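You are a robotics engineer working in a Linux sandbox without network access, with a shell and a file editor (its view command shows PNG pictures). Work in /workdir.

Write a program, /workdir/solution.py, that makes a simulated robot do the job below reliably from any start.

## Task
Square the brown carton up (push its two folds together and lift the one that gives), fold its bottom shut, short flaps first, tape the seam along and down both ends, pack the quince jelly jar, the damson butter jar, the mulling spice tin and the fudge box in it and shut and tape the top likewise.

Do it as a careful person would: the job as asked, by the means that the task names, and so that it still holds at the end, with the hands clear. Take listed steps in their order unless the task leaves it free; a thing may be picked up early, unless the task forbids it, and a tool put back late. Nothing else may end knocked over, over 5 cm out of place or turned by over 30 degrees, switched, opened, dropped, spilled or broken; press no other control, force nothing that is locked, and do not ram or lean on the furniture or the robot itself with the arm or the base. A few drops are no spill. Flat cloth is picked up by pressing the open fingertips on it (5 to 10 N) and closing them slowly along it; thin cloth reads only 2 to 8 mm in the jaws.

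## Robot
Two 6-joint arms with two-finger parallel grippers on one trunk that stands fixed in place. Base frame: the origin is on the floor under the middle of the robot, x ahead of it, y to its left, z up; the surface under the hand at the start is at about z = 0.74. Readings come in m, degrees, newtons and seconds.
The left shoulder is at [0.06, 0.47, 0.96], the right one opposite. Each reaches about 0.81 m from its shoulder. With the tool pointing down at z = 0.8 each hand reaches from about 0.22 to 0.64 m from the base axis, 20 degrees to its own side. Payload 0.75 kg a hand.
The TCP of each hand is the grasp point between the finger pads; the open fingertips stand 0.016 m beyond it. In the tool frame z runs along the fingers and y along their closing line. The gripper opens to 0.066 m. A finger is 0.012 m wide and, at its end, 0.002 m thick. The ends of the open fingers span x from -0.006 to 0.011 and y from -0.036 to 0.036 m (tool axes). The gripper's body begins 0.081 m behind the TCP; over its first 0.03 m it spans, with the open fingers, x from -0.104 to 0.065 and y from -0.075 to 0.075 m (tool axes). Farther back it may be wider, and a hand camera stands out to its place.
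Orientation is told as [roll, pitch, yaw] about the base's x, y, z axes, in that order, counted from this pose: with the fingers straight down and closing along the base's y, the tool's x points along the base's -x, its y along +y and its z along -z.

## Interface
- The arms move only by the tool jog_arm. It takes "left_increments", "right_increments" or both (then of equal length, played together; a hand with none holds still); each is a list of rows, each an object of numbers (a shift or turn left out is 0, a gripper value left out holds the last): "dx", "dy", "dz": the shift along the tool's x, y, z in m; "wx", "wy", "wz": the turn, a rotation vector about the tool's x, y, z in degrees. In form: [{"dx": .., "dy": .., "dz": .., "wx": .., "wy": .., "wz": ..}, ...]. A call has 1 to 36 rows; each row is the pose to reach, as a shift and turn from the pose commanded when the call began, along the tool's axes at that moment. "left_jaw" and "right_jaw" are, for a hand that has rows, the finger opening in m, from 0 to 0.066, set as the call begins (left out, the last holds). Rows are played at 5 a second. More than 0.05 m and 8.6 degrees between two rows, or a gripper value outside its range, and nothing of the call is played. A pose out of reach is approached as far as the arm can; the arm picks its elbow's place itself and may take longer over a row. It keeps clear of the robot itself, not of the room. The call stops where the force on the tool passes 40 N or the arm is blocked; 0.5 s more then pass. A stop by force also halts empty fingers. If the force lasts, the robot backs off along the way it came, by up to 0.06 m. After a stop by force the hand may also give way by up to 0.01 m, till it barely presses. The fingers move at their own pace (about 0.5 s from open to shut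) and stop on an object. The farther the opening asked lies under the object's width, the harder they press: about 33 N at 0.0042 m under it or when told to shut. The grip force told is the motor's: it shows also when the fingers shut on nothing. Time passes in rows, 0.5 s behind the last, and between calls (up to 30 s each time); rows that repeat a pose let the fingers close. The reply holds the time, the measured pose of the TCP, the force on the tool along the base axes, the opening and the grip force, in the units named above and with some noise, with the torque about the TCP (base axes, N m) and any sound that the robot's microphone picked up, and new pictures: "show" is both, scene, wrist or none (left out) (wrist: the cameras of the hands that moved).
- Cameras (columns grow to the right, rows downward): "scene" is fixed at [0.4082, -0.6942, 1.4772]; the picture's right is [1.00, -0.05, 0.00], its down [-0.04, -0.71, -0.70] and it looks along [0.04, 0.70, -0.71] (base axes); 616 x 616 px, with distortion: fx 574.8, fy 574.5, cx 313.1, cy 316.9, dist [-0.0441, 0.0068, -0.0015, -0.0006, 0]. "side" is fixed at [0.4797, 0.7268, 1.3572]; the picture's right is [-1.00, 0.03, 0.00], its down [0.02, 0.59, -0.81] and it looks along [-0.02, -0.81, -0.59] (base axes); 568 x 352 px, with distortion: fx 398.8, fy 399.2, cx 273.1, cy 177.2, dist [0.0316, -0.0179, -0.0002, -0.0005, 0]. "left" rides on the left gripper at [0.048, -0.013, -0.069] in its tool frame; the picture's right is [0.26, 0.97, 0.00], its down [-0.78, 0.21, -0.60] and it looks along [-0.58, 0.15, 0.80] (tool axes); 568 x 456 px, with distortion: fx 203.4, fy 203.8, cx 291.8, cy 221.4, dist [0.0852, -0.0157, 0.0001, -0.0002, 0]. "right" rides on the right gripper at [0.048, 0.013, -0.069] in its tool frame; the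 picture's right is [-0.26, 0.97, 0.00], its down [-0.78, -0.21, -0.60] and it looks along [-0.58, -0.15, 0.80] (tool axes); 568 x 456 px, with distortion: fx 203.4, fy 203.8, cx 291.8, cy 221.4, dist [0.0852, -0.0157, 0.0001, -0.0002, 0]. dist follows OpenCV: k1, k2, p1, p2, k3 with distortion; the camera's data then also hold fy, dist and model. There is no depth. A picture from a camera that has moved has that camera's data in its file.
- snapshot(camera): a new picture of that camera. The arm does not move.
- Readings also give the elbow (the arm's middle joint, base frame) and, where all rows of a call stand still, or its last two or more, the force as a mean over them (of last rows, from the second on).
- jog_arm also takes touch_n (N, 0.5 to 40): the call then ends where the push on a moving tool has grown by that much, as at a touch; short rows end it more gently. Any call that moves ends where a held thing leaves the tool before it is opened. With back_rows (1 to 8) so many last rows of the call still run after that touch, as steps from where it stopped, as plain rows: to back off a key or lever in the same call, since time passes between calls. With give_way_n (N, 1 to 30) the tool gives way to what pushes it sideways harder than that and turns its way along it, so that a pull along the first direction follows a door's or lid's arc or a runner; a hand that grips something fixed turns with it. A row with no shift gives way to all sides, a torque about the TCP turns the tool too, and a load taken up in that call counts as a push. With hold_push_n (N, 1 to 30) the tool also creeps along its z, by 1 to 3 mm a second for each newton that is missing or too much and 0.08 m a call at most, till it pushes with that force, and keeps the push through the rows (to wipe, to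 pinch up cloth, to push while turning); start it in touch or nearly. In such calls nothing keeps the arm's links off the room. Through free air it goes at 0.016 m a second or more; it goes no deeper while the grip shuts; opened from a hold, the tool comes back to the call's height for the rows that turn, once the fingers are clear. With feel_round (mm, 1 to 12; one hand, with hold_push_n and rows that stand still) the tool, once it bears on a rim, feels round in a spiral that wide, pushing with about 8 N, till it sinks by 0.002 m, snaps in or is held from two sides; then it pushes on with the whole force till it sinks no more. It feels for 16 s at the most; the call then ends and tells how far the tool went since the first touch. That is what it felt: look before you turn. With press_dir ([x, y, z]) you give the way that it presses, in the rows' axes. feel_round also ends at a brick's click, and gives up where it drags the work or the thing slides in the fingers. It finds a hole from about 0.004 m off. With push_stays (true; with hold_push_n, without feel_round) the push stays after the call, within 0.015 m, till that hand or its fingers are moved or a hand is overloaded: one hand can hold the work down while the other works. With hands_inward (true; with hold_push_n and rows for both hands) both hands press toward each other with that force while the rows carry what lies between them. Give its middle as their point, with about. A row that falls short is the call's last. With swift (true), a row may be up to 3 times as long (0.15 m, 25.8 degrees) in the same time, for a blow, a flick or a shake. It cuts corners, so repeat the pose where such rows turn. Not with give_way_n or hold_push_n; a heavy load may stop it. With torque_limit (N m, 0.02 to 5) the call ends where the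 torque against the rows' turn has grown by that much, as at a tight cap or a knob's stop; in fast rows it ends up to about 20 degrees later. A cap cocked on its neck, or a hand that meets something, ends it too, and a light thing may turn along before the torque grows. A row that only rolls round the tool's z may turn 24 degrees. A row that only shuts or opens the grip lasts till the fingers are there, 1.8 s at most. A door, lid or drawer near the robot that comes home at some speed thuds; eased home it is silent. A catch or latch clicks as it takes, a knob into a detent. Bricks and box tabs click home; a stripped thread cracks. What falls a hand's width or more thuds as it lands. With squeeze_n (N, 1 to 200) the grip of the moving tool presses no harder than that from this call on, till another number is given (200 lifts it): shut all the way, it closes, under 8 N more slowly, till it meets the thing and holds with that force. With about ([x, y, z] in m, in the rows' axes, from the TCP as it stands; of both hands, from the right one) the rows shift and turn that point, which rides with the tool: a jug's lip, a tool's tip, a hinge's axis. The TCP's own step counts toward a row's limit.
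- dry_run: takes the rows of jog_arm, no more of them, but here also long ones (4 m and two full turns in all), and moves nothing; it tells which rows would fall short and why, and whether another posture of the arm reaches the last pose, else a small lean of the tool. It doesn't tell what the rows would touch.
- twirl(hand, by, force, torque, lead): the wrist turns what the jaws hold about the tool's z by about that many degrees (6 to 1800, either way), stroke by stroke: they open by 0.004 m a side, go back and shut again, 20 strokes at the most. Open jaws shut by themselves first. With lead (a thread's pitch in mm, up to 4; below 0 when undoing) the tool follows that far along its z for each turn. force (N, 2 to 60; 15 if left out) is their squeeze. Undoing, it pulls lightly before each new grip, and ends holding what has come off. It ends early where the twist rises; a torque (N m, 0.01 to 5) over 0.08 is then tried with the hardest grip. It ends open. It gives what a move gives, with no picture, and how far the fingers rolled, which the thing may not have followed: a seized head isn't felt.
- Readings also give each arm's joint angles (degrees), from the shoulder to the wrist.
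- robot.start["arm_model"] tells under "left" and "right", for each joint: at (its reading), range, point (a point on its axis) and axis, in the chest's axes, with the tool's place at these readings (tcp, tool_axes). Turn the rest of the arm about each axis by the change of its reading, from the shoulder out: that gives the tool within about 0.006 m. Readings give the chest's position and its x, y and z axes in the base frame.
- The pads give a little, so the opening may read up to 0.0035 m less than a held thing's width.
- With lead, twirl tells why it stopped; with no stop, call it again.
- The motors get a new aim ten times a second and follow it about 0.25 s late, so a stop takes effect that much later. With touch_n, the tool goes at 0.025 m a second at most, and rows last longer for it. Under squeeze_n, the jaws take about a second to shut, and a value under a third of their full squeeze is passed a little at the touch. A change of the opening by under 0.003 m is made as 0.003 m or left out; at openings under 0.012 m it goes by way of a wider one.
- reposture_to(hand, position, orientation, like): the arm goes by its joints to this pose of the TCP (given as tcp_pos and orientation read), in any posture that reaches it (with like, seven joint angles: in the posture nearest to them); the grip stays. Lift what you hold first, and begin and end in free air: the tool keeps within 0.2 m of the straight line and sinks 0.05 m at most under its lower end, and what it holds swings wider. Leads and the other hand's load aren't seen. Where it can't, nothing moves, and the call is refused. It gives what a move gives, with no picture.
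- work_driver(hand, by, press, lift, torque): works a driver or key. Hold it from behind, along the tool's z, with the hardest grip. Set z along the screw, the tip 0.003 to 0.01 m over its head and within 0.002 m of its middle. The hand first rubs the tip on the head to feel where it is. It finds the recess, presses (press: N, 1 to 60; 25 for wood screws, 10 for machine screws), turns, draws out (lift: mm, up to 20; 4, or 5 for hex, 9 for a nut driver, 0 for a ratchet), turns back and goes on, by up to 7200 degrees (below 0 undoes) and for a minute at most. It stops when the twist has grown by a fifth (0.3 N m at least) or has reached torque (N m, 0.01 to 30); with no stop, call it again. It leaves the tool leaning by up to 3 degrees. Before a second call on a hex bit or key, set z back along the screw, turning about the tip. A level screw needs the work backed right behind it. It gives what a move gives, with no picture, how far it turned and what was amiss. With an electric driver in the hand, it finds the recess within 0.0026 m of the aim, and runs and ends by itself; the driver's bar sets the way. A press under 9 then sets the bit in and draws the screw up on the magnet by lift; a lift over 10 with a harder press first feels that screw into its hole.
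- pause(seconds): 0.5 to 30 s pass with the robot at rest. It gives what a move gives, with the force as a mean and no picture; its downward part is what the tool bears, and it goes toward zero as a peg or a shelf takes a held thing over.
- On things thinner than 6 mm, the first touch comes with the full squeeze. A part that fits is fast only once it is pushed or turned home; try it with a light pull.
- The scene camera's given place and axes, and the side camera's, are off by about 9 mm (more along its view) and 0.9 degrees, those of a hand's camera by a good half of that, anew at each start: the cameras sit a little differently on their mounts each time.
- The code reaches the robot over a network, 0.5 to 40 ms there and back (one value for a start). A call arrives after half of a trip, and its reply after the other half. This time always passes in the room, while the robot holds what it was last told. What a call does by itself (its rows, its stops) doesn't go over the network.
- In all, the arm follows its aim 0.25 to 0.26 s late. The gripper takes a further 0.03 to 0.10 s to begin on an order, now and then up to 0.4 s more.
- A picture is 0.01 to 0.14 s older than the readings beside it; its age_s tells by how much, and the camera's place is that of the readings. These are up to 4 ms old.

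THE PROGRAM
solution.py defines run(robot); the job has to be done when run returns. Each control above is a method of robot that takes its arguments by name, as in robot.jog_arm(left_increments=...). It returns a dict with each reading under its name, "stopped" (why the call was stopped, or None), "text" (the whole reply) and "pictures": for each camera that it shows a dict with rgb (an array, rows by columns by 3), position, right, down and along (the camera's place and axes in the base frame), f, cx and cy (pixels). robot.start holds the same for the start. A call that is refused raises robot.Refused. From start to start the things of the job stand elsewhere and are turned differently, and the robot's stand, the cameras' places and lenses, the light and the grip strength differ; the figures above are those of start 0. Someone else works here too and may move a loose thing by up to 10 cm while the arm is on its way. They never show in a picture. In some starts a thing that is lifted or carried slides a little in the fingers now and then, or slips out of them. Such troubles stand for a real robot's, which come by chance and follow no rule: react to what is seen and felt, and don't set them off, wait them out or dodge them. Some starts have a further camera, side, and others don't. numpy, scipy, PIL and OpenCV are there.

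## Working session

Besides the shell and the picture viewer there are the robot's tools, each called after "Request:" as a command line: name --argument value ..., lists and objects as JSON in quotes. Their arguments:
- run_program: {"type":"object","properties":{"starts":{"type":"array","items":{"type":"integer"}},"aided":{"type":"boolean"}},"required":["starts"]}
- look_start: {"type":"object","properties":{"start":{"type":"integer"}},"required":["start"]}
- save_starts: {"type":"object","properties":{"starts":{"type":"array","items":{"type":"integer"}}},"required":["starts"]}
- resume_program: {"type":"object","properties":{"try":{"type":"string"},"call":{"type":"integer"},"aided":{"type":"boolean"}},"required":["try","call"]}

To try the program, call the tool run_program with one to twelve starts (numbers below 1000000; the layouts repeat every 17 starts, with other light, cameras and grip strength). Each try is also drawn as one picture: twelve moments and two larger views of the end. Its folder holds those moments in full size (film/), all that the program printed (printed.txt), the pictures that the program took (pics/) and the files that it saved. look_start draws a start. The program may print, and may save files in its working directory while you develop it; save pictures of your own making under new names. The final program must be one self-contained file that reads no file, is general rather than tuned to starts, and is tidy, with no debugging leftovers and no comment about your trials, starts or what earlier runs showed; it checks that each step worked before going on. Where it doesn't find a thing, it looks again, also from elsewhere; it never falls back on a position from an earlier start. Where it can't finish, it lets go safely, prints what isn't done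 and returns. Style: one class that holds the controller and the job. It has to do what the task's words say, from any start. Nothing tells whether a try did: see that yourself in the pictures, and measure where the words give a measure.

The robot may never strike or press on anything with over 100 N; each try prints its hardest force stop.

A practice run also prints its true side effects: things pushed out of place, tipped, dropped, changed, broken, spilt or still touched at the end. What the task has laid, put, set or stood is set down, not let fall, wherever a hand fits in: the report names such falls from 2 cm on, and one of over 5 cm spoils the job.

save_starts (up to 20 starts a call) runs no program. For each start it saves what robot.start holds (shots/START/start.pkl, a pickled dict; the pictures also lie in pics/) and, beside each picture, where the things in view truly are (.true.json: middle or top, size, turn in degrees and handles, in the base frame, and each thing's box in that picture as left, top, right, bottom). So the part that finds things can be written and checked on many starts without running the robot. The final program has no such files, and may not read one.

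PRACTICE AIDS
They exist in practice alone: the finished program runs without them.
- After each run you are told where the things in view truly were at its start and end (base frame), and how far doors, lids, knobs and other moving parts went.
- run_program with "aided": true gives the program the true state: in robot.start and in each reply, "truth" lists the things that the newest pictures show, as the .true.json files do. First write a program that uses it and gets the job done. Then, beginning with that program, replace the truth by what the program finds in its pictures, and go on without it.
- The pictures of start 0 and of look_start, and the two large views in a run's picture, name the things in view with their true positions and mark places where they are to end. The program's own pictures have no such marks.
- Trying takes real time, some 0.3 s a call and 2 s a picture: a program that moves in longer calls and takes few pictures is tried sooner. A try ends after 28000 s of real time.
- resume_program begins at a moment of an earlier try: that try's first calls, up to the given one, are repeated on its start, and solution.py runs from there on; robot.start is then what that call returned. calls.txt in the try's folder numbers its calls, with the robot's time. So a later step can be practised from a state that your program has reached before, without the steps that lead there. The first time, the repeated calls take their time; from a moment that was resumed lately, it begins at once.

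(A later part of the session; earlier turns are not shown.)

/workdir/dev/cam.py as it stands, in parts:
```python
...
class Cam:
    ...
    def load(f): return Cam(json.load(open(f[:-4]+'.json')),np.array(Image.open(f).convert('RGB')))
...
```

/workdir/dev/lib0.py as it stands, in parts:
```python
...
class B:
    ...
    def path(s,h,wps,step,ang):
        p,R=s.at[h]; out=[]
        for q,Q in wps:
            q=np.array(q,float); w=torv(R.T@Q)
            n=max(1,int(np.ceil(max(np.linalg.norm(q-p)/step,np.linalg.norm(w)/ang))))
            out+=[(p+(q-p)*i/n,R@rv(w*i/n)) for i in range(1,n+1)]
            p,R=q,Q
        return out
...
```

```bash
cd /workdir/src; cat w_dev.py; sed -n 1,343p c_sight.py
```

```text
# ======================================================================== development wrapper
import glob, os, pickle, time, traceback


def rpy_of(axes):
    return Rotation.from_matrix(axes @ TOOL_DOWN).as_euler('xyz', degrees=True)


def true_standing(T):
    c = T['brown carton']; A = (c['yaw'] + 90) % 180 - 90; P = {'front': np.array(c['centre'][:2])}
    for k in ('left', 'right', 'back'):
        for n, f in ((k + ' wall', 'centre'), (k + ' bottom flap', 'pivot'), (k + ' top flap', 'pivot')):
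            if n in T: P[k] = np.array(T[n][f][:2]); break
    if 'back' in P: m = (P['front'] + P['back']) / 2
    elif 'left' in P and 'right' in P: m = (P['left'] + P['right']) / 2
    else: m = np.array(T['inside']['top'][:2])
    d = rot_z(-A)[:2, :2] @ (P['front'] - m); skew = np.degrees(np.arctan(d[0] / d[1]))
    flaps = {}
    for n, t in T.items():
        if 'flap' in n and t['pivot'][2] > c['centre'][2]:
            d = rot_z(-A)[:2, :2] @ (np.array(t['pivot'][:2]) - m)
            flaps[(FAR if d[0] > 0 else NEAR) if n.split()[0] in ('left', 'right') else (LEFT if d[1] > 0 else RIGHT)] = t['now']
    return m, A, skew, flaps


def true_opening(T):
    return T['left wall']['now'] if 'left wall' in T else T['right wall']['now'] if 'right wall' in T else 180 - T['back wall']['now'] if 'back wall' in T else np.nan


def true_roller(T, centre, turn, rim, guess):
    from scipy.optimize import least_squares
    t = T.get('red tape gun')
    if not t or 'handles' not in t: return None
    d = np.subtract(t['handles'][0], t['centre'])
    def res(r):
        G = guess @ from_rotvec(r)
        return np.r_[(G @ [-.093, -.0165, 0] - d) * 2000, (np.degrees(np.arccos(G[2, 2])) - t['tilt']) / .3, ((np.degrees(np.arctan2(G[1, 0], G[0, 0])) - t['yaw'] + 180) % 360 - 180) * np.hypot(G[0, 0], G[1, 0]) / .4, r / 15]
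    G = guess @ from_rotvec(least_squares(res, np.zeros(3)).x); M = rot_z(turn); g = M.T @ G
    return (t['centre'] + G @ GUN_ROLLER - vec(*centre, rim)) @ M, np.degrees(np.arctan2(g[0, 0], -g[2, 0])), round(np.degrees(np.arcsin(g[0, 2])))


TRUE_NAME = {'fudge box': 'fudge box', 'spice tin': 'mulling spice tin', 'quince jar': 'quince jelly jar', 'damson jar': 'damson butter jar'}


class Logged(CartonPacker):
    KEEP = ('robot', 'out', 'log', 'reading', 'began', 'looks', 'T')

    def __init__(self, robot):
        self.n = 0; self.out = open('out.txt', 'w'); self.log = []; self.looks = []; self.began = time.time(); self.T = {}; self.first = 0; self.sounds = []
        self.note_truth(robot.start)
        super().__init__(robot)
        if robot.start['time'] > 0:
            key = self.key(robot.start)
            best = (1e9,)
            for f in sorted(glob.glob('/workdir/runs/*/states.pkl'))[::-1]:
                for k, v in pickle.load(open(f, 'rb')).items():
                    d = np.abs(np.subtract(k, key)); d = max(d[0] * 0.002, d[1:].max())
                    if d < best[0]: best = (d, f, v)
            if best[0] > 0.006: raise SystemExit('no state for ' + str(key))
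            self.__dict__.update(best[2]); self.say('resumed', best[:2], self.first)

    @staticmethod
    def key(r): return (round(r['time'], 1), *r['left_tcp_pos'], *r['right_tcp_pos'])

    def say(self, *a): print(*a, file=self.out, flush=True)

    def note_truth(self, reply):
        if 'truth' in reply: self.T = {t['name'].replace('brown carton ', ''): t for t in reply['truth']}

    def truth_text(self):
        T, o = self.T, ''
        if 'brown carton' in T:
            c = T['brown carton']
            if 60 < c['tilt'] < 120:
                try:
                    m, A, sk, fl = true_standing(T)
                    o += f"S({m[0]*1000:.0f},{m[1]*1000:.0f},{c['centre'][2]*1000:.0f}) A{A:.0f} t{c['tilt']} sk{sk:.0f} " + ' '.join('FLNR'[k] + f'{v:.0f}' for k, v in sorted(fl.items()))
                except Exception: o += 'S?'
            else: o += f"C({c['centre'][0]*1000:.0f},{c['centre'][1]*1000:.0f},{c['centre'][2]*1000:.0f}) y{c['yaw']:.0f} t{c['tilt']} th{true_opening(T):.0f}"
        return o

    def call(self, control, **arguments):
        reply = super().call(control, **arguments); self.n += 1; self.note_truth(reply)
        self.sounds += [x.strip() for line in reply.get('text', '').splitlines() if line.startswith('heard:') for x in line[6:].split(',')]
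        self.log.append(dict(n=self.n, control=control, L={k: v for k, v in reply.items() if k != 'pictures'}))
        if control == 'jog_arm': self.pending = [h for h in HANDS if h + '_increments' in arguments]
        return reply

    def move(self, *a, **k):
        import sys
        f = sys._getframe(1)
        while f.f_code.co_name in ('move', 'grip', 'feel', 'take', 'release', 'after_stop', 'carry', 'drag'): f = f.f_back
        n = len(self.sounds)
        try: super().move(*a, **k)
        finally:
            L = self.reading; s = f"[{self.n}] {f.f_code.co_name}:{f.f_lineno} t={L['time']} {self.truth_text()}"
            for h in HANDS:
                if k.get(h) is not None: s += f" |{h[0]} e={np.round(self.lag(h)*1000).astype(int)} F={np.round(L[h+'_wrist_force']).astype(int)} w={L[h+'_grip_width']*1000:.0f}"
            if self.sounds[n:]: s += ' HEARD ' + ','.join(self.sounds[n:])
            if L.get('stopped'): s += ' STOP ' + L['stopped'][:90]
            self.say(s + self.extra())
            self.log[-1]['goal'] = dict(self.goal); self.log[-1]['at'] = (f.f_code.co_name, f.f_lineno)
        key = self.first, f.f_code.co_name
        if key in FAULTS:
            FAULTS[key] -= 1
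            if FAULTS[key] == 0: raise RuntimeError('injected')

    def steps(self):
        s = super().steps(); a, b = s[6][1], s[7][1]
        return s[:6] + [('put back and check', lambda: (a(), b()))] + s[8:]

    def tape_tint(self, view, places):
        r = super().tape_tint(view, places)
        more = super().tape_tint(view, [(places[0][0], -h) for h in np.arange(0.005, 0.105, 0.005)]) if len(places) == 3 else r
        self.say('   tint', view['name'], np.round(100 * r.min()), np.round(100 * more).astype(int).tolist()); return r

    def inspect(self):
        self.move(right=[(self.at(0.1, -0.2, 0.15), aim(self.turn + 90, 20)), (self.at(0.17, -0.1, 0.05), aim(self.turn + 100, 25))], swing=True)
        self.shoot('right', 'scene')

    def extra(self):
        s = ''
        if self.gun_lifted and self.T.get('red tape gun', {}).get('tilt', 0) > 65:
            r = true_roller(self.T, self.centre, self.turn, self.rim, self.pose('right')[1] @ gun_in_hand(self.gun_seat)[1])
            if r: s += f" roller{np.round(r[0]*1000).astype(int)}/{np.round((self.roller()-r[0])*1000).astype(int)} l{r[1]:.0f} k{r[2]}"
        elif self.T.get('red tape gun', {}).get('tilt', 0) > 1: t = self.T['red tape gun']; s += f" G{t['centre']} y{t['yaw']} t{t['tilt']}"
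        for k, n in TRUE_NAME.items():
            t = self.T.get(n)
            if t and (t['foot_top_z'][0] > .7495 or t['tilt'] > 1): s += f" {k[:3]}{np.round(np.array(t['centre'])*1000).astype(int)}t{t['tilt']}"
        return s

    def work(self):
        S = {}; steps = self.steps()
        try:
            for i in range(self.first, min(len(steps), LAST + 1)):
                self.first = i
                if self.n:
                    S[self.key(self.reading)] = pickle.loads(pickle.dumps({k: v for k, v in self.__dict__.items() if k not in self.KEEP}))
                    pickle.dump(S, open('states.pkl', 'wb'))
                self.say(f'=== {i} {steps[i][0]} call={self.n} t={self.reading["time"]} W={time.time()-self.began:.0f}')
                steps[i][1]()
            self.say('=== END', self.reading['time'])
            if INSPECT and i == 18 and 'Fake' not in str(self.robot): self.inspect()
        except Exception:
            self.say('=== FAILED', traceback.format_exc()[-900:])
            if 'Fake' in str(self.robot): raise
            for c in self.robot.start['pictures']: self.call('snapshot', camera=c)
            self.let_go()
        finally:
            pickle.dump(self.log, open('log.pkl', 'wb')); pickle.dump(self.looks, open('looks.pkl', 'wb'))


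class Watched(Logged):
    """Logs what the eyes find beside the truth, and keeps the looks."""

    def note_truth(self, reply):
        super().note_truth(reply)

    def shoot(self, *names):
        import sys
        f = sys._getframe(1)
        while f.f_code.co_name.split('_')[0] in ('see', 'find', 'look', '<lambda>'): f = f.f_back
        T, pics, views = {}, {}, []
        for c in names:
            if c not in self.cameras: continue
            p = self.call('snapshot', camera=c)['pictures'][c]; T.update(self.T); views.append(self.view_of(c, p))
            pics[c] = {k: v for k, v in p.items() if k != 'rgb'}; pics[c]['sum'] = int(p['rgb'].sum())
        self.T = T
        self.looks.append(dict(tag=sys._getframe(1).f_code.co_name, at=(f.f_code.co_name, f.f_lineno), step=self.first, n=self.n, T=T, pics=pics, L={k: v for k, v in self.reading.items() if k not in ('pictures', 'truth')},
                               me=pickle.dumps({k: v for k, v in self.__dict__.items() if k not in self.KEEP})))
        return views

    def see_carton(self, *a, **k):
        t = time.process_time(); self.agreement = np.zeros(4); ok = super().see_carton(*a, **k); FITS.clear(); i = lambda v: np.round(v).astype(int)
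        self.looks[-1].setdefault('calls', []).append((a[:3], {x: y for x, y in k.items() if x != 'views'})); self.looks[-1]['after'] = self.state.copy()
        s = f"   see#{len(self.looks)-1} {'' if ok else 'LOST '}ag{i(self.agreement)} {time.process_time()-t:.1f}s {i(self.centre*1000)} A{self.turn:.0f} sk{self.skew:.0f}" + (f" fl{i(self.flaps)}" if self.rim else '')
        try:
            c = self.T['brown carton']
            if self.rim is None: e = np.r_[(self.centre - c['centre'][:2]) * 1000, self.turn - c['yaw'] - 90, self.skew + 90 - true_opening(self.T)]; fe = ''
            else:
                m, A, sk, fl = true_standing(self.T); e = np.r_[(self.centre - m) * 1000, self.turn - A, self.skew - sk]; fe = i([self.flaps[k] - fl.get(k, self.flaps[k]) for k in range(4)])
            s += f" ERR{i(e)}{fe}" + (' BAD' if np.abs(e[:2]).max() > 9 or abs(e[2]) > 3 else '') + self.inside_text()
        except Exception: pass
        self.say(s); return ok

    def fit_carton(self, *a):
        FITS.append(super().fit_carton(*a)); return FITS[-1]

    def fit_one_by_one(self, *a):
        FITS.append(super().fit_one_by_one(*a)); return FITS[-1]

    def believe(self, state, doubt):
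        self.agreement = next((r[2] for r in FITS[::-1] if r[0] is state), np.zeros(4)); super().believe(state, doubt)

    def inside_text(self):
        s = ''
        for k, n in TRUE_NAME.items():
            t = self.T.get(n)
            if t and self.first > 8:
                d = rot_z(-self.turn) @ (vec(*t['centre']) - vec(*self.centre, FLOOR))
                if abs(d[0]) < .12 and abs(d[1]) < .08 and (k == list(GOODS)[min(self.first - 9, 3)] or t['tilt'] or self.first == 13): s += f" {k[:3]}{np.round(d*1000).astype(int)}t{t['tilt']}"
        return s

    def thing_text(self, name, place, yaw):
        t = self.T.get(TRUE_NAME.get(name, 'red tape gun'))
        return f" {name[:3]}{np.round(place[:2]*1000).astype(int)}" + (f"ERR{np.round((place[:2]-t['centre'][:2])*1000).astype(int)}" + (f"{(yaw-t['yaw']+90)%180-90:.0f}" if name in YAWS else '') if t else '')

    def match_goods(self, *a):
        r = super().match_goods(*a)
        if self.first == 0 or len(a[0]) > 3 or 'side' not in self.cameras and len(a[0]) > 2: self.say(f'   goods#{len(self.looks)-1}', *[self.thing_text(n, p, y) + f' {s:.2f}' for n, (s, p, y) in r.items()])
        return r

    def refine(self, views, name, *a):
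        r = super().refine(views, name, *a); self.say(f'   refine#{len(self.looks)-1}', self.thing_text(name, *r[1:]), f'{r[0]:.2f}'); return r

    def see_gun_in_hand(self):
        try: super().see_gun_in_hand()
        finally: self.say(f'   seat#{len(self.looks)-1}', np.round((self.gun_seat - GUN_SEAT) * vec(1e3, 1e3, 1e3, 1, 1, 1)), self.extra())

    def choose_grasp(self, name):
        g = super().choose_grasp(name)
        if name == 'fudge box' and OFFSET is not None: g = g[0], OFFSET
        self.say('   grasp', name, round(g[0]), g[1], 'room', round(1000 * self.finger_room(name, *g))); return g

    def see_packed(self, name, a, b):
        r = super().see_packed(name, a, b); self.say(f'   packed#{len(self.looks)-1}', name, r); return r

    def attempt(self, action):
        def noted():
            try: action()
            except RuntimeError as e: self.say('   RETRY', e); raise
        return super().attempt(noted)


FITS = []
FAULTS = {}
LAST = 99
INSPECT = False
OFFSET = None


def run(robot):
    Watched(robot).work()

    # ---------------------------------------------------------------- seeing

    def init_sight(self):
        self.cameras = [name for name in CAMERAS if name in self.robot.start['pictures']]
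        self.gains = {name: exposure_gain(self.robot.start['pictures'][name]) for name in self.cameras}
        self.state, self.doubt = np.zeros(STATE_SIZE), first_doubt()
        self.rng = np.random.default_rng(0)
        self.centre, self.turn, self.skew, self.rim, self.flaps = None, 0.0, 3.3 - 90, None, np.zeros(4)
        self.flap_doubt = np.ones(4)
        self.goods, self.gun, self.gun_seat = {}, None, GUN_SEAT

    def view_of(self, name, picture):
        view = {**prepare(picture, self.gains[name], name not in HANDS), 'name': name}
        if name in HANDS:
            view.update(joints=self.read_joints(name), tool=self.read_pose(name))
        return view

    def shoot(self, *names):
        return [self.view_of(name, self.call('snapshot', camera=name)['pictures'][name])
                for name in names if name in self.cameras]

    def camera(self, view, state=None):
        """Where a view's camera truly is."""
        name, state = view['name'], self.state if state is None else state
        error, (place, axes) = state[MOUNT[name]] + state[WOBBLE[name]], view['camera']
        camera = place + axes @ error[:3], axes @ from_rotvec(error[3:])
        return corrected(name, view['joints'], state[JOINTS[name]], camera) if name in HANDS else camera

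    def believe(self, state, doubt):
        """Takes over a new estimate; the hands' goals stay where the hands are."""
        for hand in HANDS:
            change = state[JOINTS[hand]] - self.state[JOINTS[hand]]
            self.goal[hand] = corrected(hand, self.joints[hand], change, self.goal[hand])
            self.joints[hand] = self.joints[hand] + change
        self.state, self.doubt = state, doubt

    def calibrate_mount(self, views):
        """Finds how a hand's camera sits from the tips of its open fingers, which stay dark in all its views."""
        view, bright = views[0], np.max([view['rgb'].max(axis=2) for view in views], axis=0)
        part, (point, axes) = MOUNT[view['name']], view['tool']
< truncated lines 287-341 >
..._[MOUNT[name]], *(np.r_[JOINTS[name]] if name in HANDS else ())]:
                nudged = self.camera(view, state + nudges * (np.arange(STATE_SIZE) == k))
                shifts[k] = (project(view, nudged, middles[seen])[0] - here) / nudges[k]
            shifts[WOBBLE[name]] = shifts[MOUNT[name]]
            found.append((view, pixels[seen], np.einsum('kmc,kz->mcz', shifts, root), depth[seen]))
        if not found:
            return None
        spread = max(np.median(np.linalg.norm(shifts, axis=(1, 2))) for _, _, shifts, _ in found)
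        parts = []
        for view, pixels, shifts, depth in found:
            across, odds = edge_odds(view, pixels, int(np.clip(2.5 * spread, 24, 90)) if wide else 24)
            noise = 1.6 * np.hypot(1.2, 0.0015 * view['focal'][0] / depth)
            parts.append((np.einsum('mc,mcz->mz', across, shifts), odds, noise,
                          np.full(len(depth), CAMERAS.index(view['name']))))
        return [np.concatenate(column) for column in zip(*parts)]

    def scan_flaps(self, views, state):
        """The angle at which each upper flap's outline fits best."""
        angles, plates, spread, found = np.arange(-75, 121, 3.0), self.plates(state), self.flap_doubt, []
        trials = np.array([self.plates(np.r_[state[:7], np.full(4, angle), state[11:]])[1::3] for angle in angles])
        for side in range(4):
            near = np.abs(angles - self.flaps[side]) < 4 * spread[side] + 3
            scores = -((angles[near] - self.flaps[side]) / spread[side]) ** 2
            for view in views:
                camera = self.camera(view, state)
                pieces = edge_pieces(trials[near, side], camera[0])
                pixels, _, seen = pieces_in_view(view, camera, pieces, np.delete(plates, 1 + 3 * side, axis=0), 0)
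                piece = np.arange(len(seen)) % len(OUTLINE)
                seen &= piece >= 7
                if seen.any():
                    odds = gaussian_filter1d(edge_odds(view, pixels[seen], 14)[1], 2.2, axis=1)[:, 14]
                    taped = (np.repeat(angles[near], len(OUTLINE)) > 80) & (piece >= 10) & (piece < 17)
                    odds = np.where(taped[seen], np.maximum(odds, 1.3), odds)
                    scores += 0.7 * np.bincount(np.flatnonzero(seen) // len(OUTLINE), np.log(odds), len(scores))
            found.append(angles[near][np.argmax(scores)])
        return np.array(found)

    def fit_carton(self, views, state, doubt):
        """Fits the carton's edges in the views: the new state and covariance, and how well each camera agrees."""
        values, ways = np.linalg.eigh(doubt)
        root = (ways * np.sqrt(np.maximum(values, 0)))[:, values > 1e-12]
        z = np.zeros(root.shape[1])
        for stage, width in enumerate((1, 0.35, 0, 0)):
            if stage == 2 and self.flap_doubt.max() > 4:
                now = state + root @ z
                state = np.r_[state[:7], state[FLAPS] + self.scan_flaps(views, now) - now[FLAPS], state[11:]]
            measured = self.measure(views, state + root @ z, root, width == 1)
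            if measured is None:
                return state, doubt, np.zeros(len(CAMERAS))
            gain, odds, noise, cameras = measured
            step = width * best_shift(width * gain, odds, self.rng) if width else 0 * z
            for blur in (2.5, 2.0, 1.6):
                targets, sure = nearest_edges(odds, gain @ step, blur)
                weighted = gain.T * sure / noise ** 2
                information = np.eye(len(z)) + weighted @ gain
                step = np.linalg.solve(information, weighted @ targets - z)
            z = z + step
        agreement = np.log(pick(gaussian_filter1d(odds, 1.6, axis=1), gain @ step))
        doubt = root @ np.linalg.solve(information, root.T)
        return state + root @ z, doubt, np.bincount(cameras, agreement, len(CAMERAS))

    def expectation(self, spread, still=False):
        """The state and covariance before a look; spread is that of the carton's place, turn and shear."""
        state, doubt = self.state.copy(), self.doubt.copy()
        state[:11] = *self.centre, self.turn, self.skew, 0, 0, 0, *self.flaps
        fresh = np.zeros(STATE_SIZE)
        fresh[:11] = spread[0], spread[0], spread[1], spread[2], 0.0012, 0.5, 0.5, *np.minimum(self.flap_doubt, 14)
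        for name in CAMERAS:
            state[WOBBLE[name]] = 0
            fresh[WOBBLE[name]] = np.repeat((0.001, 0.3) if name in HANDS else (0.0006, 0.04), 3)
        kept = (fresh == 0) | (still & (np.arange(STATE_SIZE) < 4))
        return state, doubt * np.outer(kept, kept) + np.diag(fresh ** 2)

    def fit_one_by_one(self, views, state, doubt):
        """Fits the fixed cameras' views first and then each hand's, leaving out those that do not agree."""
        total, fixed = np.zeros(len(CAMERAS)), [view for view in views if view['name'] not in HANDS]
        for group in [fixed] + [[view] for view in views if view['name'] in HANDS]:
            *fitted, agreement = self.fit_carton(group, state, doubt)
            total += agreement
            if agreement.sum() > 18:
                state, doubt = fitted
        return state, doubt, total

    def expect(self, side, angle, doubt):
        self.flaps[side], self.flap_doubt[side] = angle, doubt

    def see_carton(self, shift=0.012, turn=5, shear=2.5, views=None, still=False, search=False):
        """Finds the carton near where it is expected, and learns the cameras' and the arms' errors from it."""
        def attempt(fit, widen, centre):
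            state, doubt = self.expectation(widen * vec(shift, turn, shear), still and widen == 1)
            return *fit(views, np.r_[centre, state[2:]], doubt), fit

        views, fits, methods = views or self.shoot(*CAMERAS), [], (self.fit_carton, self.fit_one_by_one)
        trials = [(fit, widen, self.centre) for widen in (1, 2.5) for fit in methods]
        trials += [(methods[1], 2.5, self.centre + 0.07 * vec(cos(angle), sin(angle)))
                   for angle in range(30, 360, 60) if search]
        enough = 70 if self.rim or not search else 75 * len(views) if self.arms_known(views) else np.inf
        for trial in trials:
            fits.append(attempt(*trial))
            state, doubt, agreement, fit = max(fits, key=lambda fitted: fitted[2].sum())
            if agreement.sum() > enough and agreement.min() > -8 and (len(fits) > 1 or self.arms_known(views)):
                break
        if np.linalg.norm(state[:2] - self.centre) > 2.5 * shift or enough == np.inf:
            centred = attempt(fit, 2.5, state[:2])
            if centred[2].sum() > 0.9 * agreement.sum():
                state, doubt, agreement, _ = centred
        if agreement.sum() < 35:
            return False
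        self.believe(state, doubt)
        self.centre, self.turn, self.skew, self.flaps = state[:2].copy(), state[TURN], state[SHEAR], state[FLAPS].copy()
        return True

    def arms_known(self, views):
        return all(np.trace(self.doubt[JOINTS[view['name']], JOINTS[view['name']]]) < 3 for view in views)

    def look_twice(self, see, name):
        """Where a thing is not seen, the hands that are clear of the work step up and back, and look again."""
        if see():
            return
        clear = {hand: goal for hand, goal in self.goal.items() if goal[0][2] > (self.rim or TABLE) + 0.05}
        if clear:
            self.move(**{hand: (point + vec(-0.02, 0, 0.04), axes) for hand, (point, axes) in clear.items()})
        found = see()
        if clear:
            self.move(**clear)
        if not found:
            raise RuntimeError(f'the {name} is not to be seen')

    def find_carton(self, **spread):
        self.look_twice(lambda: self.see_carton(search=True, **spread), 'carton')

    def locate(self, views, name, near, reach, yaws, cell):
        """The few places within reach of `near` where a thing's top fits the views best, as (score, place, yaw)."""
        size = int(max(np.linalg.norm(outline, axis=1).max() for _, outline, _ in SHAPES[name]) / cell + 0.008 / cell)
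        half, fields = round(reach / cell), []
        for height, _, colour in SHAPES[name]:
            total, weight = 0, 0.05
            for view in views:
                rgb, known = plan_view(view, self.camera(view), vec(*near, height), (half + size) * cell, cell)
                known = known[..., None] * (1 if view['name'] in HANDS else 0.3)
                edges = edge_field(np.log(cv2.GaussianBlur(rgb, (0, 0), 0.8) + 14), 0.04 * cell / 0.001)
                total, weight = total + np.dstack([tints(rgb, view['wood'])[colour], edges]) * known, weight + known
            fields.append(np.float32(total / weight))
        scores = np.mean([[cv2.matchTemplate(field, template(outline @ rot_z(yaw)[:2, :2].T, size, cell), cv2.TM_CCORR)
                           for yaw in yaws] for field, (_, outline, _) in zip(fields, SHAPES[name])], axis=0)
        places, found = near + cell * np.mgrid[-half:half + 1, -half:half + 1].T, []
        for _ in range(5):
            best = np.unravel_index(np.argmax(scores), scores.shape)
            found.append((scores[best], places[best[1:]], yaws[best[0]]))
            scores[:, np.linalg.norm(places - places[best[1:]], axis=2) < 0.03] = 0
        return found

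    def refine(self, views, name, place, yaw):
        """The best fit close to a place, in the hands' views alone."""
        yaws = yaw + np.arange(-7.5, 8, 1.5) if name in YAWS else [0.0]
        return self.locate([view for view in views if view['name'] in HANDS], name, place, 0.012, yaws, 0.001)[0]

    def match_goods(self, views, names, near, reach):
        """Finds the goods together, as each takes a place of its own."""
        def worth(choice):
            gaps = pdist(np.array([place for _, place, _ in choice]))
            stayed = [name in self.goods and np.linalg.norm(place - self.goods[name][0]) < 0.015
                      for name, (_, place, _) in zip(names, choice)]
            odd_gaps = 9 * np.sum(gaps < 0.045) + 0.15 * np.sum(gaps > 0.17)
            return sum(score for score, _, _ in choice) + 0.25 * sum(stayed) - odd_gaps

        options = [self.locate(views, name, near, reach, YAWS.get(name, [0.0]), 0.002) for name in names]
        return dict(zip(names, max(product(*options), key=worth)))

    def see_goods(self, views):
        views = views + self.shoot('left', 'scene', 'side')
        found = self.match_goods(views, list(GOODS), self.flat(0.03, 0.39, 0)[:2], 0.24)
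        self.goods = {name: (place, yaw) for name, (score, place, yaw) in found.items() if score > 0.5}
        return len(self.goods) == len(GOODS)

    def middle_of_goods(self):
        return np.mean([place for place, _ in self.goods.values()], axis=0)

    def update_goods(self, views, least):
        """Matches what is left to pack, and takes over the places that score well enough."""
        found = self.match_goods(views, list(self.goods), self.middle_of_goods(), 0.18)
        self.goods.update({name: (place, yaw) for name, (score, place, yaw) in found.items() if score > least})
        return found

    def see_good(self, name):
        """Finds the thing that the left hand is over."""
        views = self.shoot('left', 'scene', 'side')
        score, place, yaw = self.refine(views, name, *self.update_goods(views, 0.9)[name][1:])
        if score > 0.8:
            self.goods[name] = place, yaw
        return score > 0.8

    def keep_in_sight(self, name):
        """Checks that the thing is still under the left hand, and finds it more exactly."""
        score, place, yaw = self.refine(self.shoot('left'), name, *self.goods[name])
        if score < 0.6 or np.linalg.norm(place - self.goods[name][0]) > 0.01:
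            raise RuntimeError(f'the {name} is no longer under the hand')
        self.goods[name] = place, yaw

    def see_packed(self, name, a, b):
        """Whether the left hand sees the thing's top at its place in the carton."""
        found = self.locate(self.shoot('left'), name, self.at(a, b, 0)[:2], 0.026, YAWS.get(name, [0.0]), 0.002)
        return found[0][0] > 0.7

    def tape_tint(self, view, places):
        """By how much the seam's lane is more orange than the card to either side of it, at each place (a, h)."""
        points = np.array([[self.at(a, b, h) for b in (-0.055, -0.045, -0.008, 0.008, 0.045, 0.055)]
                           for a, h in places])
        rgb = cv2.remap(view['rgb'], np.float32(project(view, self.camera(view), points)[0]), None, cv2.INTER_LINEAR)
        tint = np.log((rgb[..., 0] + 8) / (rgb[..., 2] + 8)).reshape(-1, 3, 2).mean(axis=2)
        return tint[:, 1] - np.maximum(tint[:, 0], tint[:, 2])

    def see_gun(self, near, reach):
        views = self.shoot('right', 'scene')
        _, place, yaw = self.locate(views, 'tape gun', near, reach, YAWS['tape gun'], 0.003)[0]
        score, place, yaw = self.refine(views, 'tape gun', place, yaw)
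        if score > 0.7:
            self.gun = vec(*place, GUN_MIDDLE_HEIGHT), yaw
        return score > 0.7

    def see_gun_in_hand(self):
        """Finds how the gun sits in the jaws, from its red parts and its roll's rims in the hand's own picture."""
        view, spread = self.shoot('right')[0], vec(0.004, 0.001, 0.002, 1.2, 2.5, 2.5)
        rgb, camera, (point, axes) = view['rgb'][:230], self.camera(view), self.pose('right')
        red = tints(rgb, view['wood'])['red'] * above(0.28, warmth(rgb)[0], 0.12) - 0.5 * above(rgb.max(axis=2), 25, 20)
        edges = edge_field(np.log(cv2.GaussianBlur(rgb, (0, 0), 1.2) + 14), 0.03) * view['maps'][:230, :, 4:]
        edges = cv2.GaussianBlur(np.float32(edges), (0, 0), 2)

        def cost(z):
            middle, gun = gun_in_hand(GUN_SEAT + z * spread)
            *parts, rims = (project(view, camera, point + (middle + part @ gun.T) @ axes.T)[0] for part in GUN_PARTS)
            mask = np.zeros(red.shape, np.uint8)
            for pixels in parts:
                cv2.fillConvexPoly(mask, cv2.convexHull(np.int32(16 * pixels)), 1, cv2.LINE_8, 4)
            found = cv2.remap(edges, np.float32(rims[:, 1:] + rims[:, :-1]) / 2, None, cv2.INTER_LINEAR) @ (1, -1j)
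            across = 1j * unit(np.diff(rims, axis=1)) @ (1, 1j)
            return np.sum(np.log(1 + z ** 2)) - np.sum(red[mask > 0]) / 60 - np.sum(found * across ** 2).real

        def search(start, size):
            simplex = start + np.r_[np.zeros((1, 6)), size * np.eye(6)]
            return minimize(cost, start, method='Nelder-Mead',
                            options={'initial_simplex': simplex, 'maxfev': 600, 'xatol': 0.02, 'fatol': 0.05})

        starts = ((vec(0, 0, 1, 0, 5, 1), 1.5), (np.zeros(6), -3), ((self.gun_seat - GUN_SEAT) / spread, 1))
        best = min((search(*start) for start in starts), key=lambda result: result.fun)
        if best.fun > -40:
            raise RuntimeError('the tape gun is not seen in the jaws')
        self.gun_seat = GUN_SEAT + best.x * spread
```

```bash
cd /workdir/runs; cat > /tmp/sl.py <<'EOF'
import pickle,glob,numpy as np,sys
N=('fudge box','mulling spice tin','quince jelly jar','damson butter jar')
for d in sys.argv[1:]:
    log=pickle.load(open(d+'/log.pkl','rb'))
    for i,e in enumerate(log):
        s=e['L'].get('stopped')
        if s and 'held thing' in s:
            print('#',d,e['n'],s)
            for f in log[max(0,i-5):i+3]:
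                L=f['L']
                if 'left_tcp_pos' not in L: continue
                T={t['name']:t for t in L.get('truth',[])}
                print('   ',f['n'],f['control'],f.get('at'),L['time'],np.round(np.array(L['left_tcp_pos'])*1000),L['left_grip_width'],L['left_grasp_force'],[l for l in L['text'].splitlines() if l.startswith('heard')],[(n[:3],np.round(np.array(T[n]['centre'])*1000).astype(int).tolist(),T[n]['tilt']) for n in N if n in T])
EOF
python3 /tmp/sl.py 074_start405 076_start401 077_start401 077_start420 077_start422 079_start434 079_start438 | cut -c1-330
```

```text
# 074_start405 344 stopped in row 5 (left hand): the held thing left the tool; the commanded pose is now the measured one
    342 jog_arm ('pick', 1668) 419.6 [400. 208. 819.] 0.0659 0.0 [] [('fud', [436, -52, 766], 1), ('mul', [371, -68, 768], 0), ('qui', [399, 205, 784], 0), ('dam', [402, 295, 784], 0)]
    343 jog_arm ('pick', 1669) 421.4 [399. 207. 818.] 0.0446 28.1 [] [('fud', [436, -52, 766], 1), ('mul', [371, -68, 768], 0), ('qui', [400, 206, 784], 1), ('dam', [402, 295, 784], 0)]
    344 jog_arm None 423.3 [400. 210. 920.] 0.0 21.7 [] [('fud', [436, -52, 766], 1), ('mul', [371, -68, 768], 0), ('qui', [395, 210, 784], 0), ('dam', [402, 295, 784], 0)]
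    345 jog_arm ('pick', 1670) 424.0 [400. 210. 920.] 0.0 22.0 [] [('fud', [436, -52, 766], 1), ('mul', [371, -68, 768], 0), ('qui', [395, 210, 784], 0), ('dam', [402, 295, 784], 0)]
    346 jog_arm ('back_off', 994) 425.1 [400. 210. 920.] 0.0659 0.0 [] [('fud', [436, -52, 766], 1), ('mul', [371, -68, 768], 0), ('qui', [395, 210, 784], 0), ('dam', [402, 295, 784], 0)]
# 076_start401 322 stopped in row 7 (left hand): the held thing left the tool; the commanded pose is now the measured one
    317 jog_arm ('place', 1704) 391.5 [343.  78. 985.] 0.0445 32.9 [] [('fud', [411, -79, 766], 1), ('mul', [341, -97, 768], 0), ('qui', [346, 72, 943], 10), ('dam', [375, 106, 784], 0)]
    322 jog_arm None 394.4 [340. -14. 958.] 0.0 22.9 [] [('fud', [409, -81, 766], 0), ('mul', [342, -116, 769], 0), ('qui', [352, -35, 770], 90), ('dam', [375, 106, 784], 0)]
    323 jog_arm ('place', 1707) 395.1 [340. -14. 958.] 0.0 23.0 [] [('fud', [409, -81, 766], 0), ('mul', [342, -116, 769], 0), ('qui', [352, -35, 770], 90), ('dam', [375, 106, 784], 0)]
    324 jog_arm ('back_off', 995) 396.2 [341. -16. 959.] 0.0658 0.1 [] [('fud', [409, -81, 766], 0), ('mul', [342, -116, 769], 0), ('qui', [352, -35, 770], 90), ('dam', [375, 106, 784], 0)]
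# 077_start401 145 stopped in row 1 (right hand): the held thing left the tool; the commanded pose is now the measured one
    140 jog_arm ('take_gun', 1407) 178.1 [ 345. -131.  935.] 0.066 0.0 [] [('fud', [289, 157, 766], 0), ('mul', [335, 234, 773], 0), ('qui', [421, 183, 784], 0), ('dam', [375, 106, 784], 0)]
    143 jog_arm ('take_gun', 1410) 180.6 [ 345. -131.  935.] 0.066 0.0 [] [('fud', [289, 157, 766], 0), ('mul', [335, 234, 773], 0), ('qui', [421, 183, 784], 0), ('dam', [375, 106, 784], 0)]
    144 jog_arm ('take_gun', 1411) 182.1 [ 345. -131.  935.] 0.066 0.0 [] [('fud', [289, 157, 766], 0), ('mul', [335, 234, 773], 0), ('qui', [421, 183, 784], 0), ('dam', [375, 106, 784], 0)]
    145 jog_arm None 186.1 [ 347. -131.  938.] 0.066 0.1 [] [('fud', [289, 157, 766], 0), ('mul', [335, 234, 773], 0), ('qui', [421, 183, 784], 0), ('dam', [375, 106, 784], 0)]
    146 jog_arm ('take_gun', 1412) 187.0 [ 343. -132.  936.] 0.066 0.1 [] [('fud', [289, 157, 766], 0), ('mul', [335, 234, 773], 0), ('qui', [421, 183, 784], 0), ('dam', [375, 106, 784], 0)]
    147 jog_arm ('take_gun', 1412) 188.3 [ 343. -131.  936.] 0.066 0.1 [] [('fud', [289, 157, 766], 0), ('mul', [335, 234, 773], 0), ('qui', [421, 183, 784], 0), ('dam', [375, 106, 784], 0)]
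# 077_start401 266 stopped in row 6 (left hand): the held thing left the tool; the commanded pose is now the measured one
    264 jog_arm ('pick', 1682) 344.2 [284. 153. 790.] 0.066 0.1 [] [('fud', [289, 157, 766], 0), ('mul', [335, 234, 773], 0), ('qui', [421, 183, 784], 0), ('dam', [375, 106, 784], 0)]
    265 jog_arm ('pick', 1683) 346.9 [284. 153. 788.] 0.0491 9.5 [] [('fud', [289, 158, 766], 0), ('mul', [335, 234, 773], 0), ('qui', [421, 183, 784], 0), ('dam', [375, 106, 784], 0)]
    266 jog_arm None 349.4 [279. 151. 949.] 0.0283 0.1 [] [('fud', [280, 163, 766], 0), ('mul', [335, 234, 773], 0), ('qui', [421, 183, 784], 0), ('dam', [375, 106, 784], 0)]
    267 jog_arm ('pick', 1684) 350.1 [280. 152. 949.] 0.0163 0.2 [] [('fud', [280, 163, 766], 0), ('mul', [335, 234, 773], 0), ('qui', [421, 183, 784], 0), ('dam', [375, 106, 784], 0)]
    268 jog_arm ('back_off', 996) 351.2 [280. 151. 950.] 0.066 0.1 [] [('fud', [280, 163, 766], 0), ('mul', [335, 234, 773], 0), ('qui', [421, 183, 784], 0), ('dam', [375, 106, 784], 0)]
# 077_start401 314 stopped in row 6 (left hand): the held thing left the tool; the commanded pose is now the measured one
    312 jog_arm ('pick', 1682) 391.5 [338. 240. 805.] 0.0634 0.1 [] [('fud', [401, -79, 766], 1), ('mul', [335, 234, 773], 0), ('qui', [421, 183, 784], 0), ('dam', [375, 106, 784], 0)]
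    313 jog_arm ('pick', 1683) 393.2 [338. 239. 805.] 0.0507 33.1 [] [('fud', [401, -79, 766], 1), ('mul', [338, 235, 773], 0), ('qui', [421, 183, 784], 0), ('dam', [375, 106, 784], 0)]
    314 jog_arm None 395.5 [334. 237. 950.] 0.0 17.7 [] [('fud', [401, -79, 766], 1), ('mul', [343, 240, 773], 0), ('qui', [421, 183, 784], 0), ('dam', [375, 106, 784], 0)]
    315 jog_arm ('pick', 1684) 396.2 [334. 237. 950.] 0.0 18.3 [] [('fud', [401, -79, 766], 1), ('mul', [343, 240, 773], 0), ('qui', [421, 183, 784], 0), ('dam', [375, 106, 784], 0)]
    316 jog_arm ('back_off', 996) 397.3 [334. 237. 950.] 0.0659 0.0 [] [('fud', [401, -79, 766], 1), ('mul', [343, 240, 773], 0), ('qui', [421, 183, 784], 0), ('dam', [375, 106, 784], 0)]
# 077_start422 383 stopped in row 5 (left hand): the held thing left the tool; the commanded pose is now the measured one
    381 jog_arm ('pick', 1682) 457.5 [400. 295. 817.] 0.0655 0.0 [] [('fud', [438, -48, 765], 0), ('mul', [369, -67, 769], 0), ('qui', [367, 2, 780], 0), ('dam', [402, 295, 784], 0)]
    382 jog_arm ('pick', 1683) 459.2 [400. 295. 815.] 0.0448 25.0 [] [('fud', [438, -48, 765], 0), ('mul', [369, -67, 769], 0), ('qui', [367, 2, 780], 0), ('dam', [402, 295, 784], 0)]
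    383 jog_arm None 461.2 [401. 298. 932.] 0.0 20.6 [] [('fud', [438, -48, 765], 0), ('mul', [369, -67, 769], 0), ('qui', [367, 2, 780], 0), ('dam', [400, 297, 784], 0)]
    384 jog_arm ('pick', 1684) 462.2 [401. 298. 932.] 0.0 20.4 [] [('fud', [438, -48, 765], 0), ('mul', [369, -67, 769], 0), ('qui', [367, 2, 780], 0), ('dam', [400, 297, 784], 0)]
    385 jog_arm ('back_off', 996) 463.3 [402. 299. 932.] 0.0655 0.1 [] [('fud', [438, -48, 765], 0), ('mul', [369, -67, 769], 0), ('qui', [367, 2, 780], 0), ('dam', [400, 297, 784], 0)]
# 079_start434 303 stopped in row 5 (left hand): the held thing left the tool; the commanded pose is now the measured one
    301 jog_arm ('pick', 1688) 368.8 [429. 160. 799.] 0.066 0.0 [] [('fud', [407, -100, 765], 0), ('mul', [427, 152, 773], 0), ('qui', [327, 146, 784], 0), ('dam', [322, 236, 784], 0)]
    302 jog_arm ('pick', 1689) 370.5 [429. 160. 799.] 0.051 24.6 [] [('fud', [407, -100, 765], 0), ('mul', [429, 153, 773], 1), ('qui', [327, 146, 784], 0), ('dam', [322, 236, 784], 0)]
    303 jog_arm None 372.4 [426. 160. 902.] 0.0 18.3 [] [('fud', [407, -100, 765], 0), ('mul', [429, 154, 773], 0), ('qui', [327, 146, 784], 0), ('dam', [322, 236, 784], 0)]
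    304 jog_arm ('pick', 1690) 373.1 [426. 160. 902.] 0.0 18.4 [] [('fud', [407, -100, 765], 0), ('mul', [429, 154, 773], 0), ('qui', [327, 146, 784], 0), ('dam', [322, 236, 784], 0)]
    305 jog_arm ('back_off', 1002) 374.2 [428. 159. 902.] 0.066 0.0 [] [('fud', [407, -100, 765], 0), ('mul', [429, 154, 773], 0), ('qui', [327, 146, 784], 0), ('dam', [322, 236, 784], 0)]
# 079_start434 397 stopped in row 5 (left hand): the held thing left the tool; the commanded pose is now the measured one
    395 jog_arm ('pick', 1688) 453.8 [322. 244. 817.] 0.0656 0.0 [] [('fud', [408, -63, 765], 0), ('mul', [344, -80, 769], 0), ('qui', [344, -13, 780], 0), ('dam', [322, 236, 784], 0)]
    396 jog_arm ('pick', 1689) 455.5 [322. 244. 816.] 0.0445 24.2 [] [('fud', [408, -63, 765], 0), ('mul', [344, -80, 769], 0), ('qui', [344, -13, 780], 0), ('dam', [323, 237, 784], 1)]
    397 jog_arm None 457.6 [321. 242. 940.] 0.0 19.1 [] [('fud', [408, -63, 765], 0), ('mul', [344, -80, 769], 0), ('qui', [344, -13, 780], 0), ('dam', [320, 239, 784], 0)]
    398 jog_arm ('pick', 1690) 458.3 [321. 242. 940.] 0.0 18.3 [] [('fud', [408, -63, 765], 0), ('mul', [344, -80, 769], 0), ('qui', [344, -13, 780], 0), ('dam', [320, 239, 784], 0)]
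    399 jog_arm ('back_off', 1002) 459.4 [321. 242. 940.] 0.066 0.1 [] [('fud', [408, -63, 765], 0), ('mul', [344, -80, 769], 0), ('qui', [344, -13, 780], 0), ('dam', [320, 239, 784], 0)]
```

```bash
cd /workdir/runs; cat > /tmp/sl2.py <<'EOF'
import pickle,glob,numpy as np,sys,os
from scipy.spatial.transform import Rotation as R
N=('fudge box','mulling spice tin','quince jelly jar','damson butter jar')
for d in sorted(glob.glob('07[3-9]_*')+glob.glob('08*')):
    if not os.path.exists(d+'/log.pkl'): continue
    log=pickle.load(open(d+'/log.pkl','rb'))
    cur=None; out=[]
    for e in log:
        L=e['L']
        if 'left_tcp_pos' not in L or e['control']!='jog_arm': continue
        T={t['name']:t for t in L.get('truth',[])}
        p=np.array(L['left_tcp_pos']); A=R.from_euler('xyz',L['left_orientation'],degrees=True).as_matrix()@np.diag([-1,1,-1.])
        holding=L['left_grasp_force']>4 and 0.036<L['left_grip_width']<0.06
        if holding:
            if cur is None:
                c=[n for n in N if n in T and np.linalg.norm(np.array(T[n]['centre'])-p)<0.06]
                if c: n=min(c,key=lambda n:np.linalg.norm(np.array(T[n]['centre'])-p)); cur=(n,(np.array(T[n]['centre'])-p)@A,[])
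            elif cur[0] in T:
                r=(np.array(T[cur[0]]['centre'])-p)@A-cur[1]; cur[2].append((round(r[2]*1000),round(r[0]*1000),round(L['left_grip_width']*1000)))
        elif cur:
            z=[x[0] for x in cur[2]]
            if z and (max(z)>4 or max(abs(x[1]) for x in cur[2])>7): out.append((cur[0][:3],cur[2]))
            cur=None
    if out: print(d,out)
EOF
python3 /tmp/sl2.py | cut -c1-400
```

```text
074_start401 [('fud', [(1, -1, 49), (1, -2, 49), (1, -2, 49), (1, -1, 49), (2, 8, 49), (2, 7, 49), (2, 7, 49)])]
074_start402 [('fud', [(1, 2, 50), (-2, 7, 50), (1, 12, 50), (1, 11, 50)]), ('mul', [(1, 3, 51), (-3, 5, 51), (-2, 7, 51), (-2, 8, 51)])]
074_start403 [('fud', [(0, -3, 50), (1, -4, 50), (1, -3, 50), (0, -3, 50), (6, 0, 50), (1, -8, 50), (0, -8, 50)]), ('mul', [(0, -2, 51), (0, -2, 51), (0, -1, 51), (0, -2, 51), (5, 3, 51), (4, 0, 51), (4, -1, 51)])]
074_start406 [('mul', [(1, 0, 51), (4, 2, 51), (5, 2, 51), (4, 2, 51)]), ('dam', [(1, -1, 44), (5, 2, 44), (6, 3, 44), (5, 3, 44)])]
074_start409 [('fud', [(0, 0, 49), (0, 0, 49), (-1, 1, 49), (0, 0, 49), (-1, 9, 49), (1, 11, 49), (1, 11, 49)])]
076_start401 [('fud', [(1, -1, 49), (0, -1, 49), (1, -1, 49), (0, -1, 49), (2, 9, 49), (2, 7, 49), (2, 8, 49)])]
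076_start402 [('fud', [(1, 3, 50), (-2, 7, 50), (1, 11, 50), (2, 12, 50)])]
076_start413 [('dam', [(0, 0, 45), (-4, -10, 45), (-3, -10, 45), (-3, -10, 45)])]
076_start415 [('qui', [(0, -1, 45), (7, 6, 44), (6, 6, 44), (6, 5, 44)])]
076_start417 [('fud', [(0, -2, 49), (0, -2, 49), (0, -3, 49), (0, -2, 49), (3, -2, 49), (-1, -7, 49), (-1, -8, 49)])]
076_start418 [('fud', [(0, -1, 49), (1, -1, 49), (0, -1, 49), (0, -1, 49), (2, 8, 49), (2, 7, 49), (2, 7, 49)])]
076_start419 [('fud', [(1, 2, 50), (-2, 7, 50), (3, 11, 49), (3, 11, 49)])]
077_start401 [('fud', [(0, -1, 50), (1, -1, 50), (0, -1, 50), (0, -1, 50), (2, 9, 50), (3, 8, 50), (2, 8, 50)])]
077_start415 [('dam', [(0, 0, 44), (5, 2, 44), (3, 2, 44), (3, 2, 44)])]
077_start420 [('fud', [(0, -4, 49), (5, -1, 49), (0, -8, 49), (0, -8, 49)]), ('mul', [(0, -1, 51), (5, 3, 51), (4, 0, 51), (4, 0, 51)])]
077_start423 [('fud', [(1, 0, 49), (0, -1, 49), (0, -1, 49), (0, -1, 49), (5, 2, 49), (3, -2, 49), (2, -1, 49)]), ('mul', [(1, 0, 51), (4, 2, 51), (5, 2, 51), (5, 2, 51)]), ('dam', [(0, 0, 45), (5, 3, 45), (6, 4, 45), (6, 4, 45)])]
077_start426 [('fud', [(0, 1, 50), (0, 0, 50), (0, 0, 50), (0, 0, 50), (-1, 9, 50), (1, 10, 50), (0, 11, 50)])]
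079_start430 [('fud', [(-1, 2, 49), (0, 2, 49), (-1, 2, 49), (0, 2, 49), (-6, -8, 49), (-1, 3, 49), (0, 3, 49)]), ('dam', [(0, 0, 44), (-4, -9, 44), (-4, -10, 44), (-3, -10, 44)])]
079_start435 [('fud', [(1, -2, 49), (0, -1, 49), (1, -1, 49), (1, -1, 49), (2, 9, 49), (3, 8, 49), (2, 8, 49)])]
079_start436 [('fud', [(1, 0, 49), (0, 5, 49), (3, 9, 49), (3, 10, 49)])]
079_start437 [('fud', [(0, -4, 49), (1, -3, 49), (0, -3, 49), (0, -3, 49), (5, -1, 49), (1, -7, 49), (0, -8, 49)]), ('mul', [(1, -1, 51), (5, 3, 51), (5, 1, 51), (4, 0, 51)])]
079_start438 [('fud', [(-1, 0, 50), (0, 1, 50), (-1, 1, 50), (-1, 1, 50), (-3, -8, 50), (-1, -5, 50), (-1, -4, 50)])]
079_start440 [('fud', [(0, -1, 49), (1, 0, 49), (1, 0, 49), (1, 0, 49), (5, 3, 49), (3, -1, 49), (3, -1, 49)]), ('mul', [(0, 0, 51), (4, 2, 51), (5, 3, 51), (5, 2, 51)]), ('dam', [(0, -1, 45), (4, 2, 45), (6, 3, 45), (5, 4, 45)])]
082_start452 [('fud', [(0, -1, 49), (0, -2, 49), (0, -1, 49), (1, -1, 49), (2, 9, 49), (3, 8, 49), (2, 8, 49)])]
082_start453 [('fud', [(1, -1, 49), (0, 6, 49), (3, 9, 49), (5, 10, 49)])]
082_start457 [('fud', [(0, -1, 49), (0, -1, 49), (0, -1, 49), (0, -1, 49), (6, 2, 49), (3, -1, 49), (3, -1, 49)]), ('mul', [(0, 0, 51), (4, 3, 51), (5, 3, 51), (5, 3, 51)]), ('dam', [(0, 0, 44), (5, 3, 44), (5, 4, 44), (5, 5, 44)])]
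083_start460 [('fud', [(-1, 0, 49), (0, 1, 49), (0, 0, 49), (0, 0, 49), (-1, 9, 49), (1, 10, 49), (0, 11, 49)])]
083_start461 [('fud', [(0, 1, 49), (0, 0, 49), (1, 1, 49), (1, 1, 49), (-1, 5, 49), (1, 8, 49), (1, 8, 49)])]
083_start464 [('fud', [(-1, 2, 49), (0, 2, 49), (0, 2, 49), (0, 2, 49), (-7, -9, 49), (-1, 3, 49), (0, 3, 49)]), ('dam', [(0, 0, 44), (-3, -11, 44), (-4, -11, 44), (-3, -11, 44)])]
083_start468 [('fud', [(0, -2, 49), (0, -2, 49), (0, -2, 49), (0, -2, 49), (2, -1, 49), (-1, -8, 49), (-2, -8, 49)])]
083_start469 [('fud', [(0, -1, 50), (0, -1, 50), (1, -1, 50), (1, -2, 50), (2, 9, 50), (2, 7, 50), (2, 8, 50)])]
083_start470 [('fud', [(1, 0, 49), (0, 5, 49), (3, 8, 49), (3, 10, 49)]), ('dam', [(6, 1, 44), (12, -1, 44), (12, 1, 44), (12, 0, 44)])]
083_start471 [('fud', [(0, -3, 49), (0, -4, 49), (0, -4, 49), (1, -3, 49), (6, 0, 49), (1, -8, 49), (1, -8, 49)])]
```

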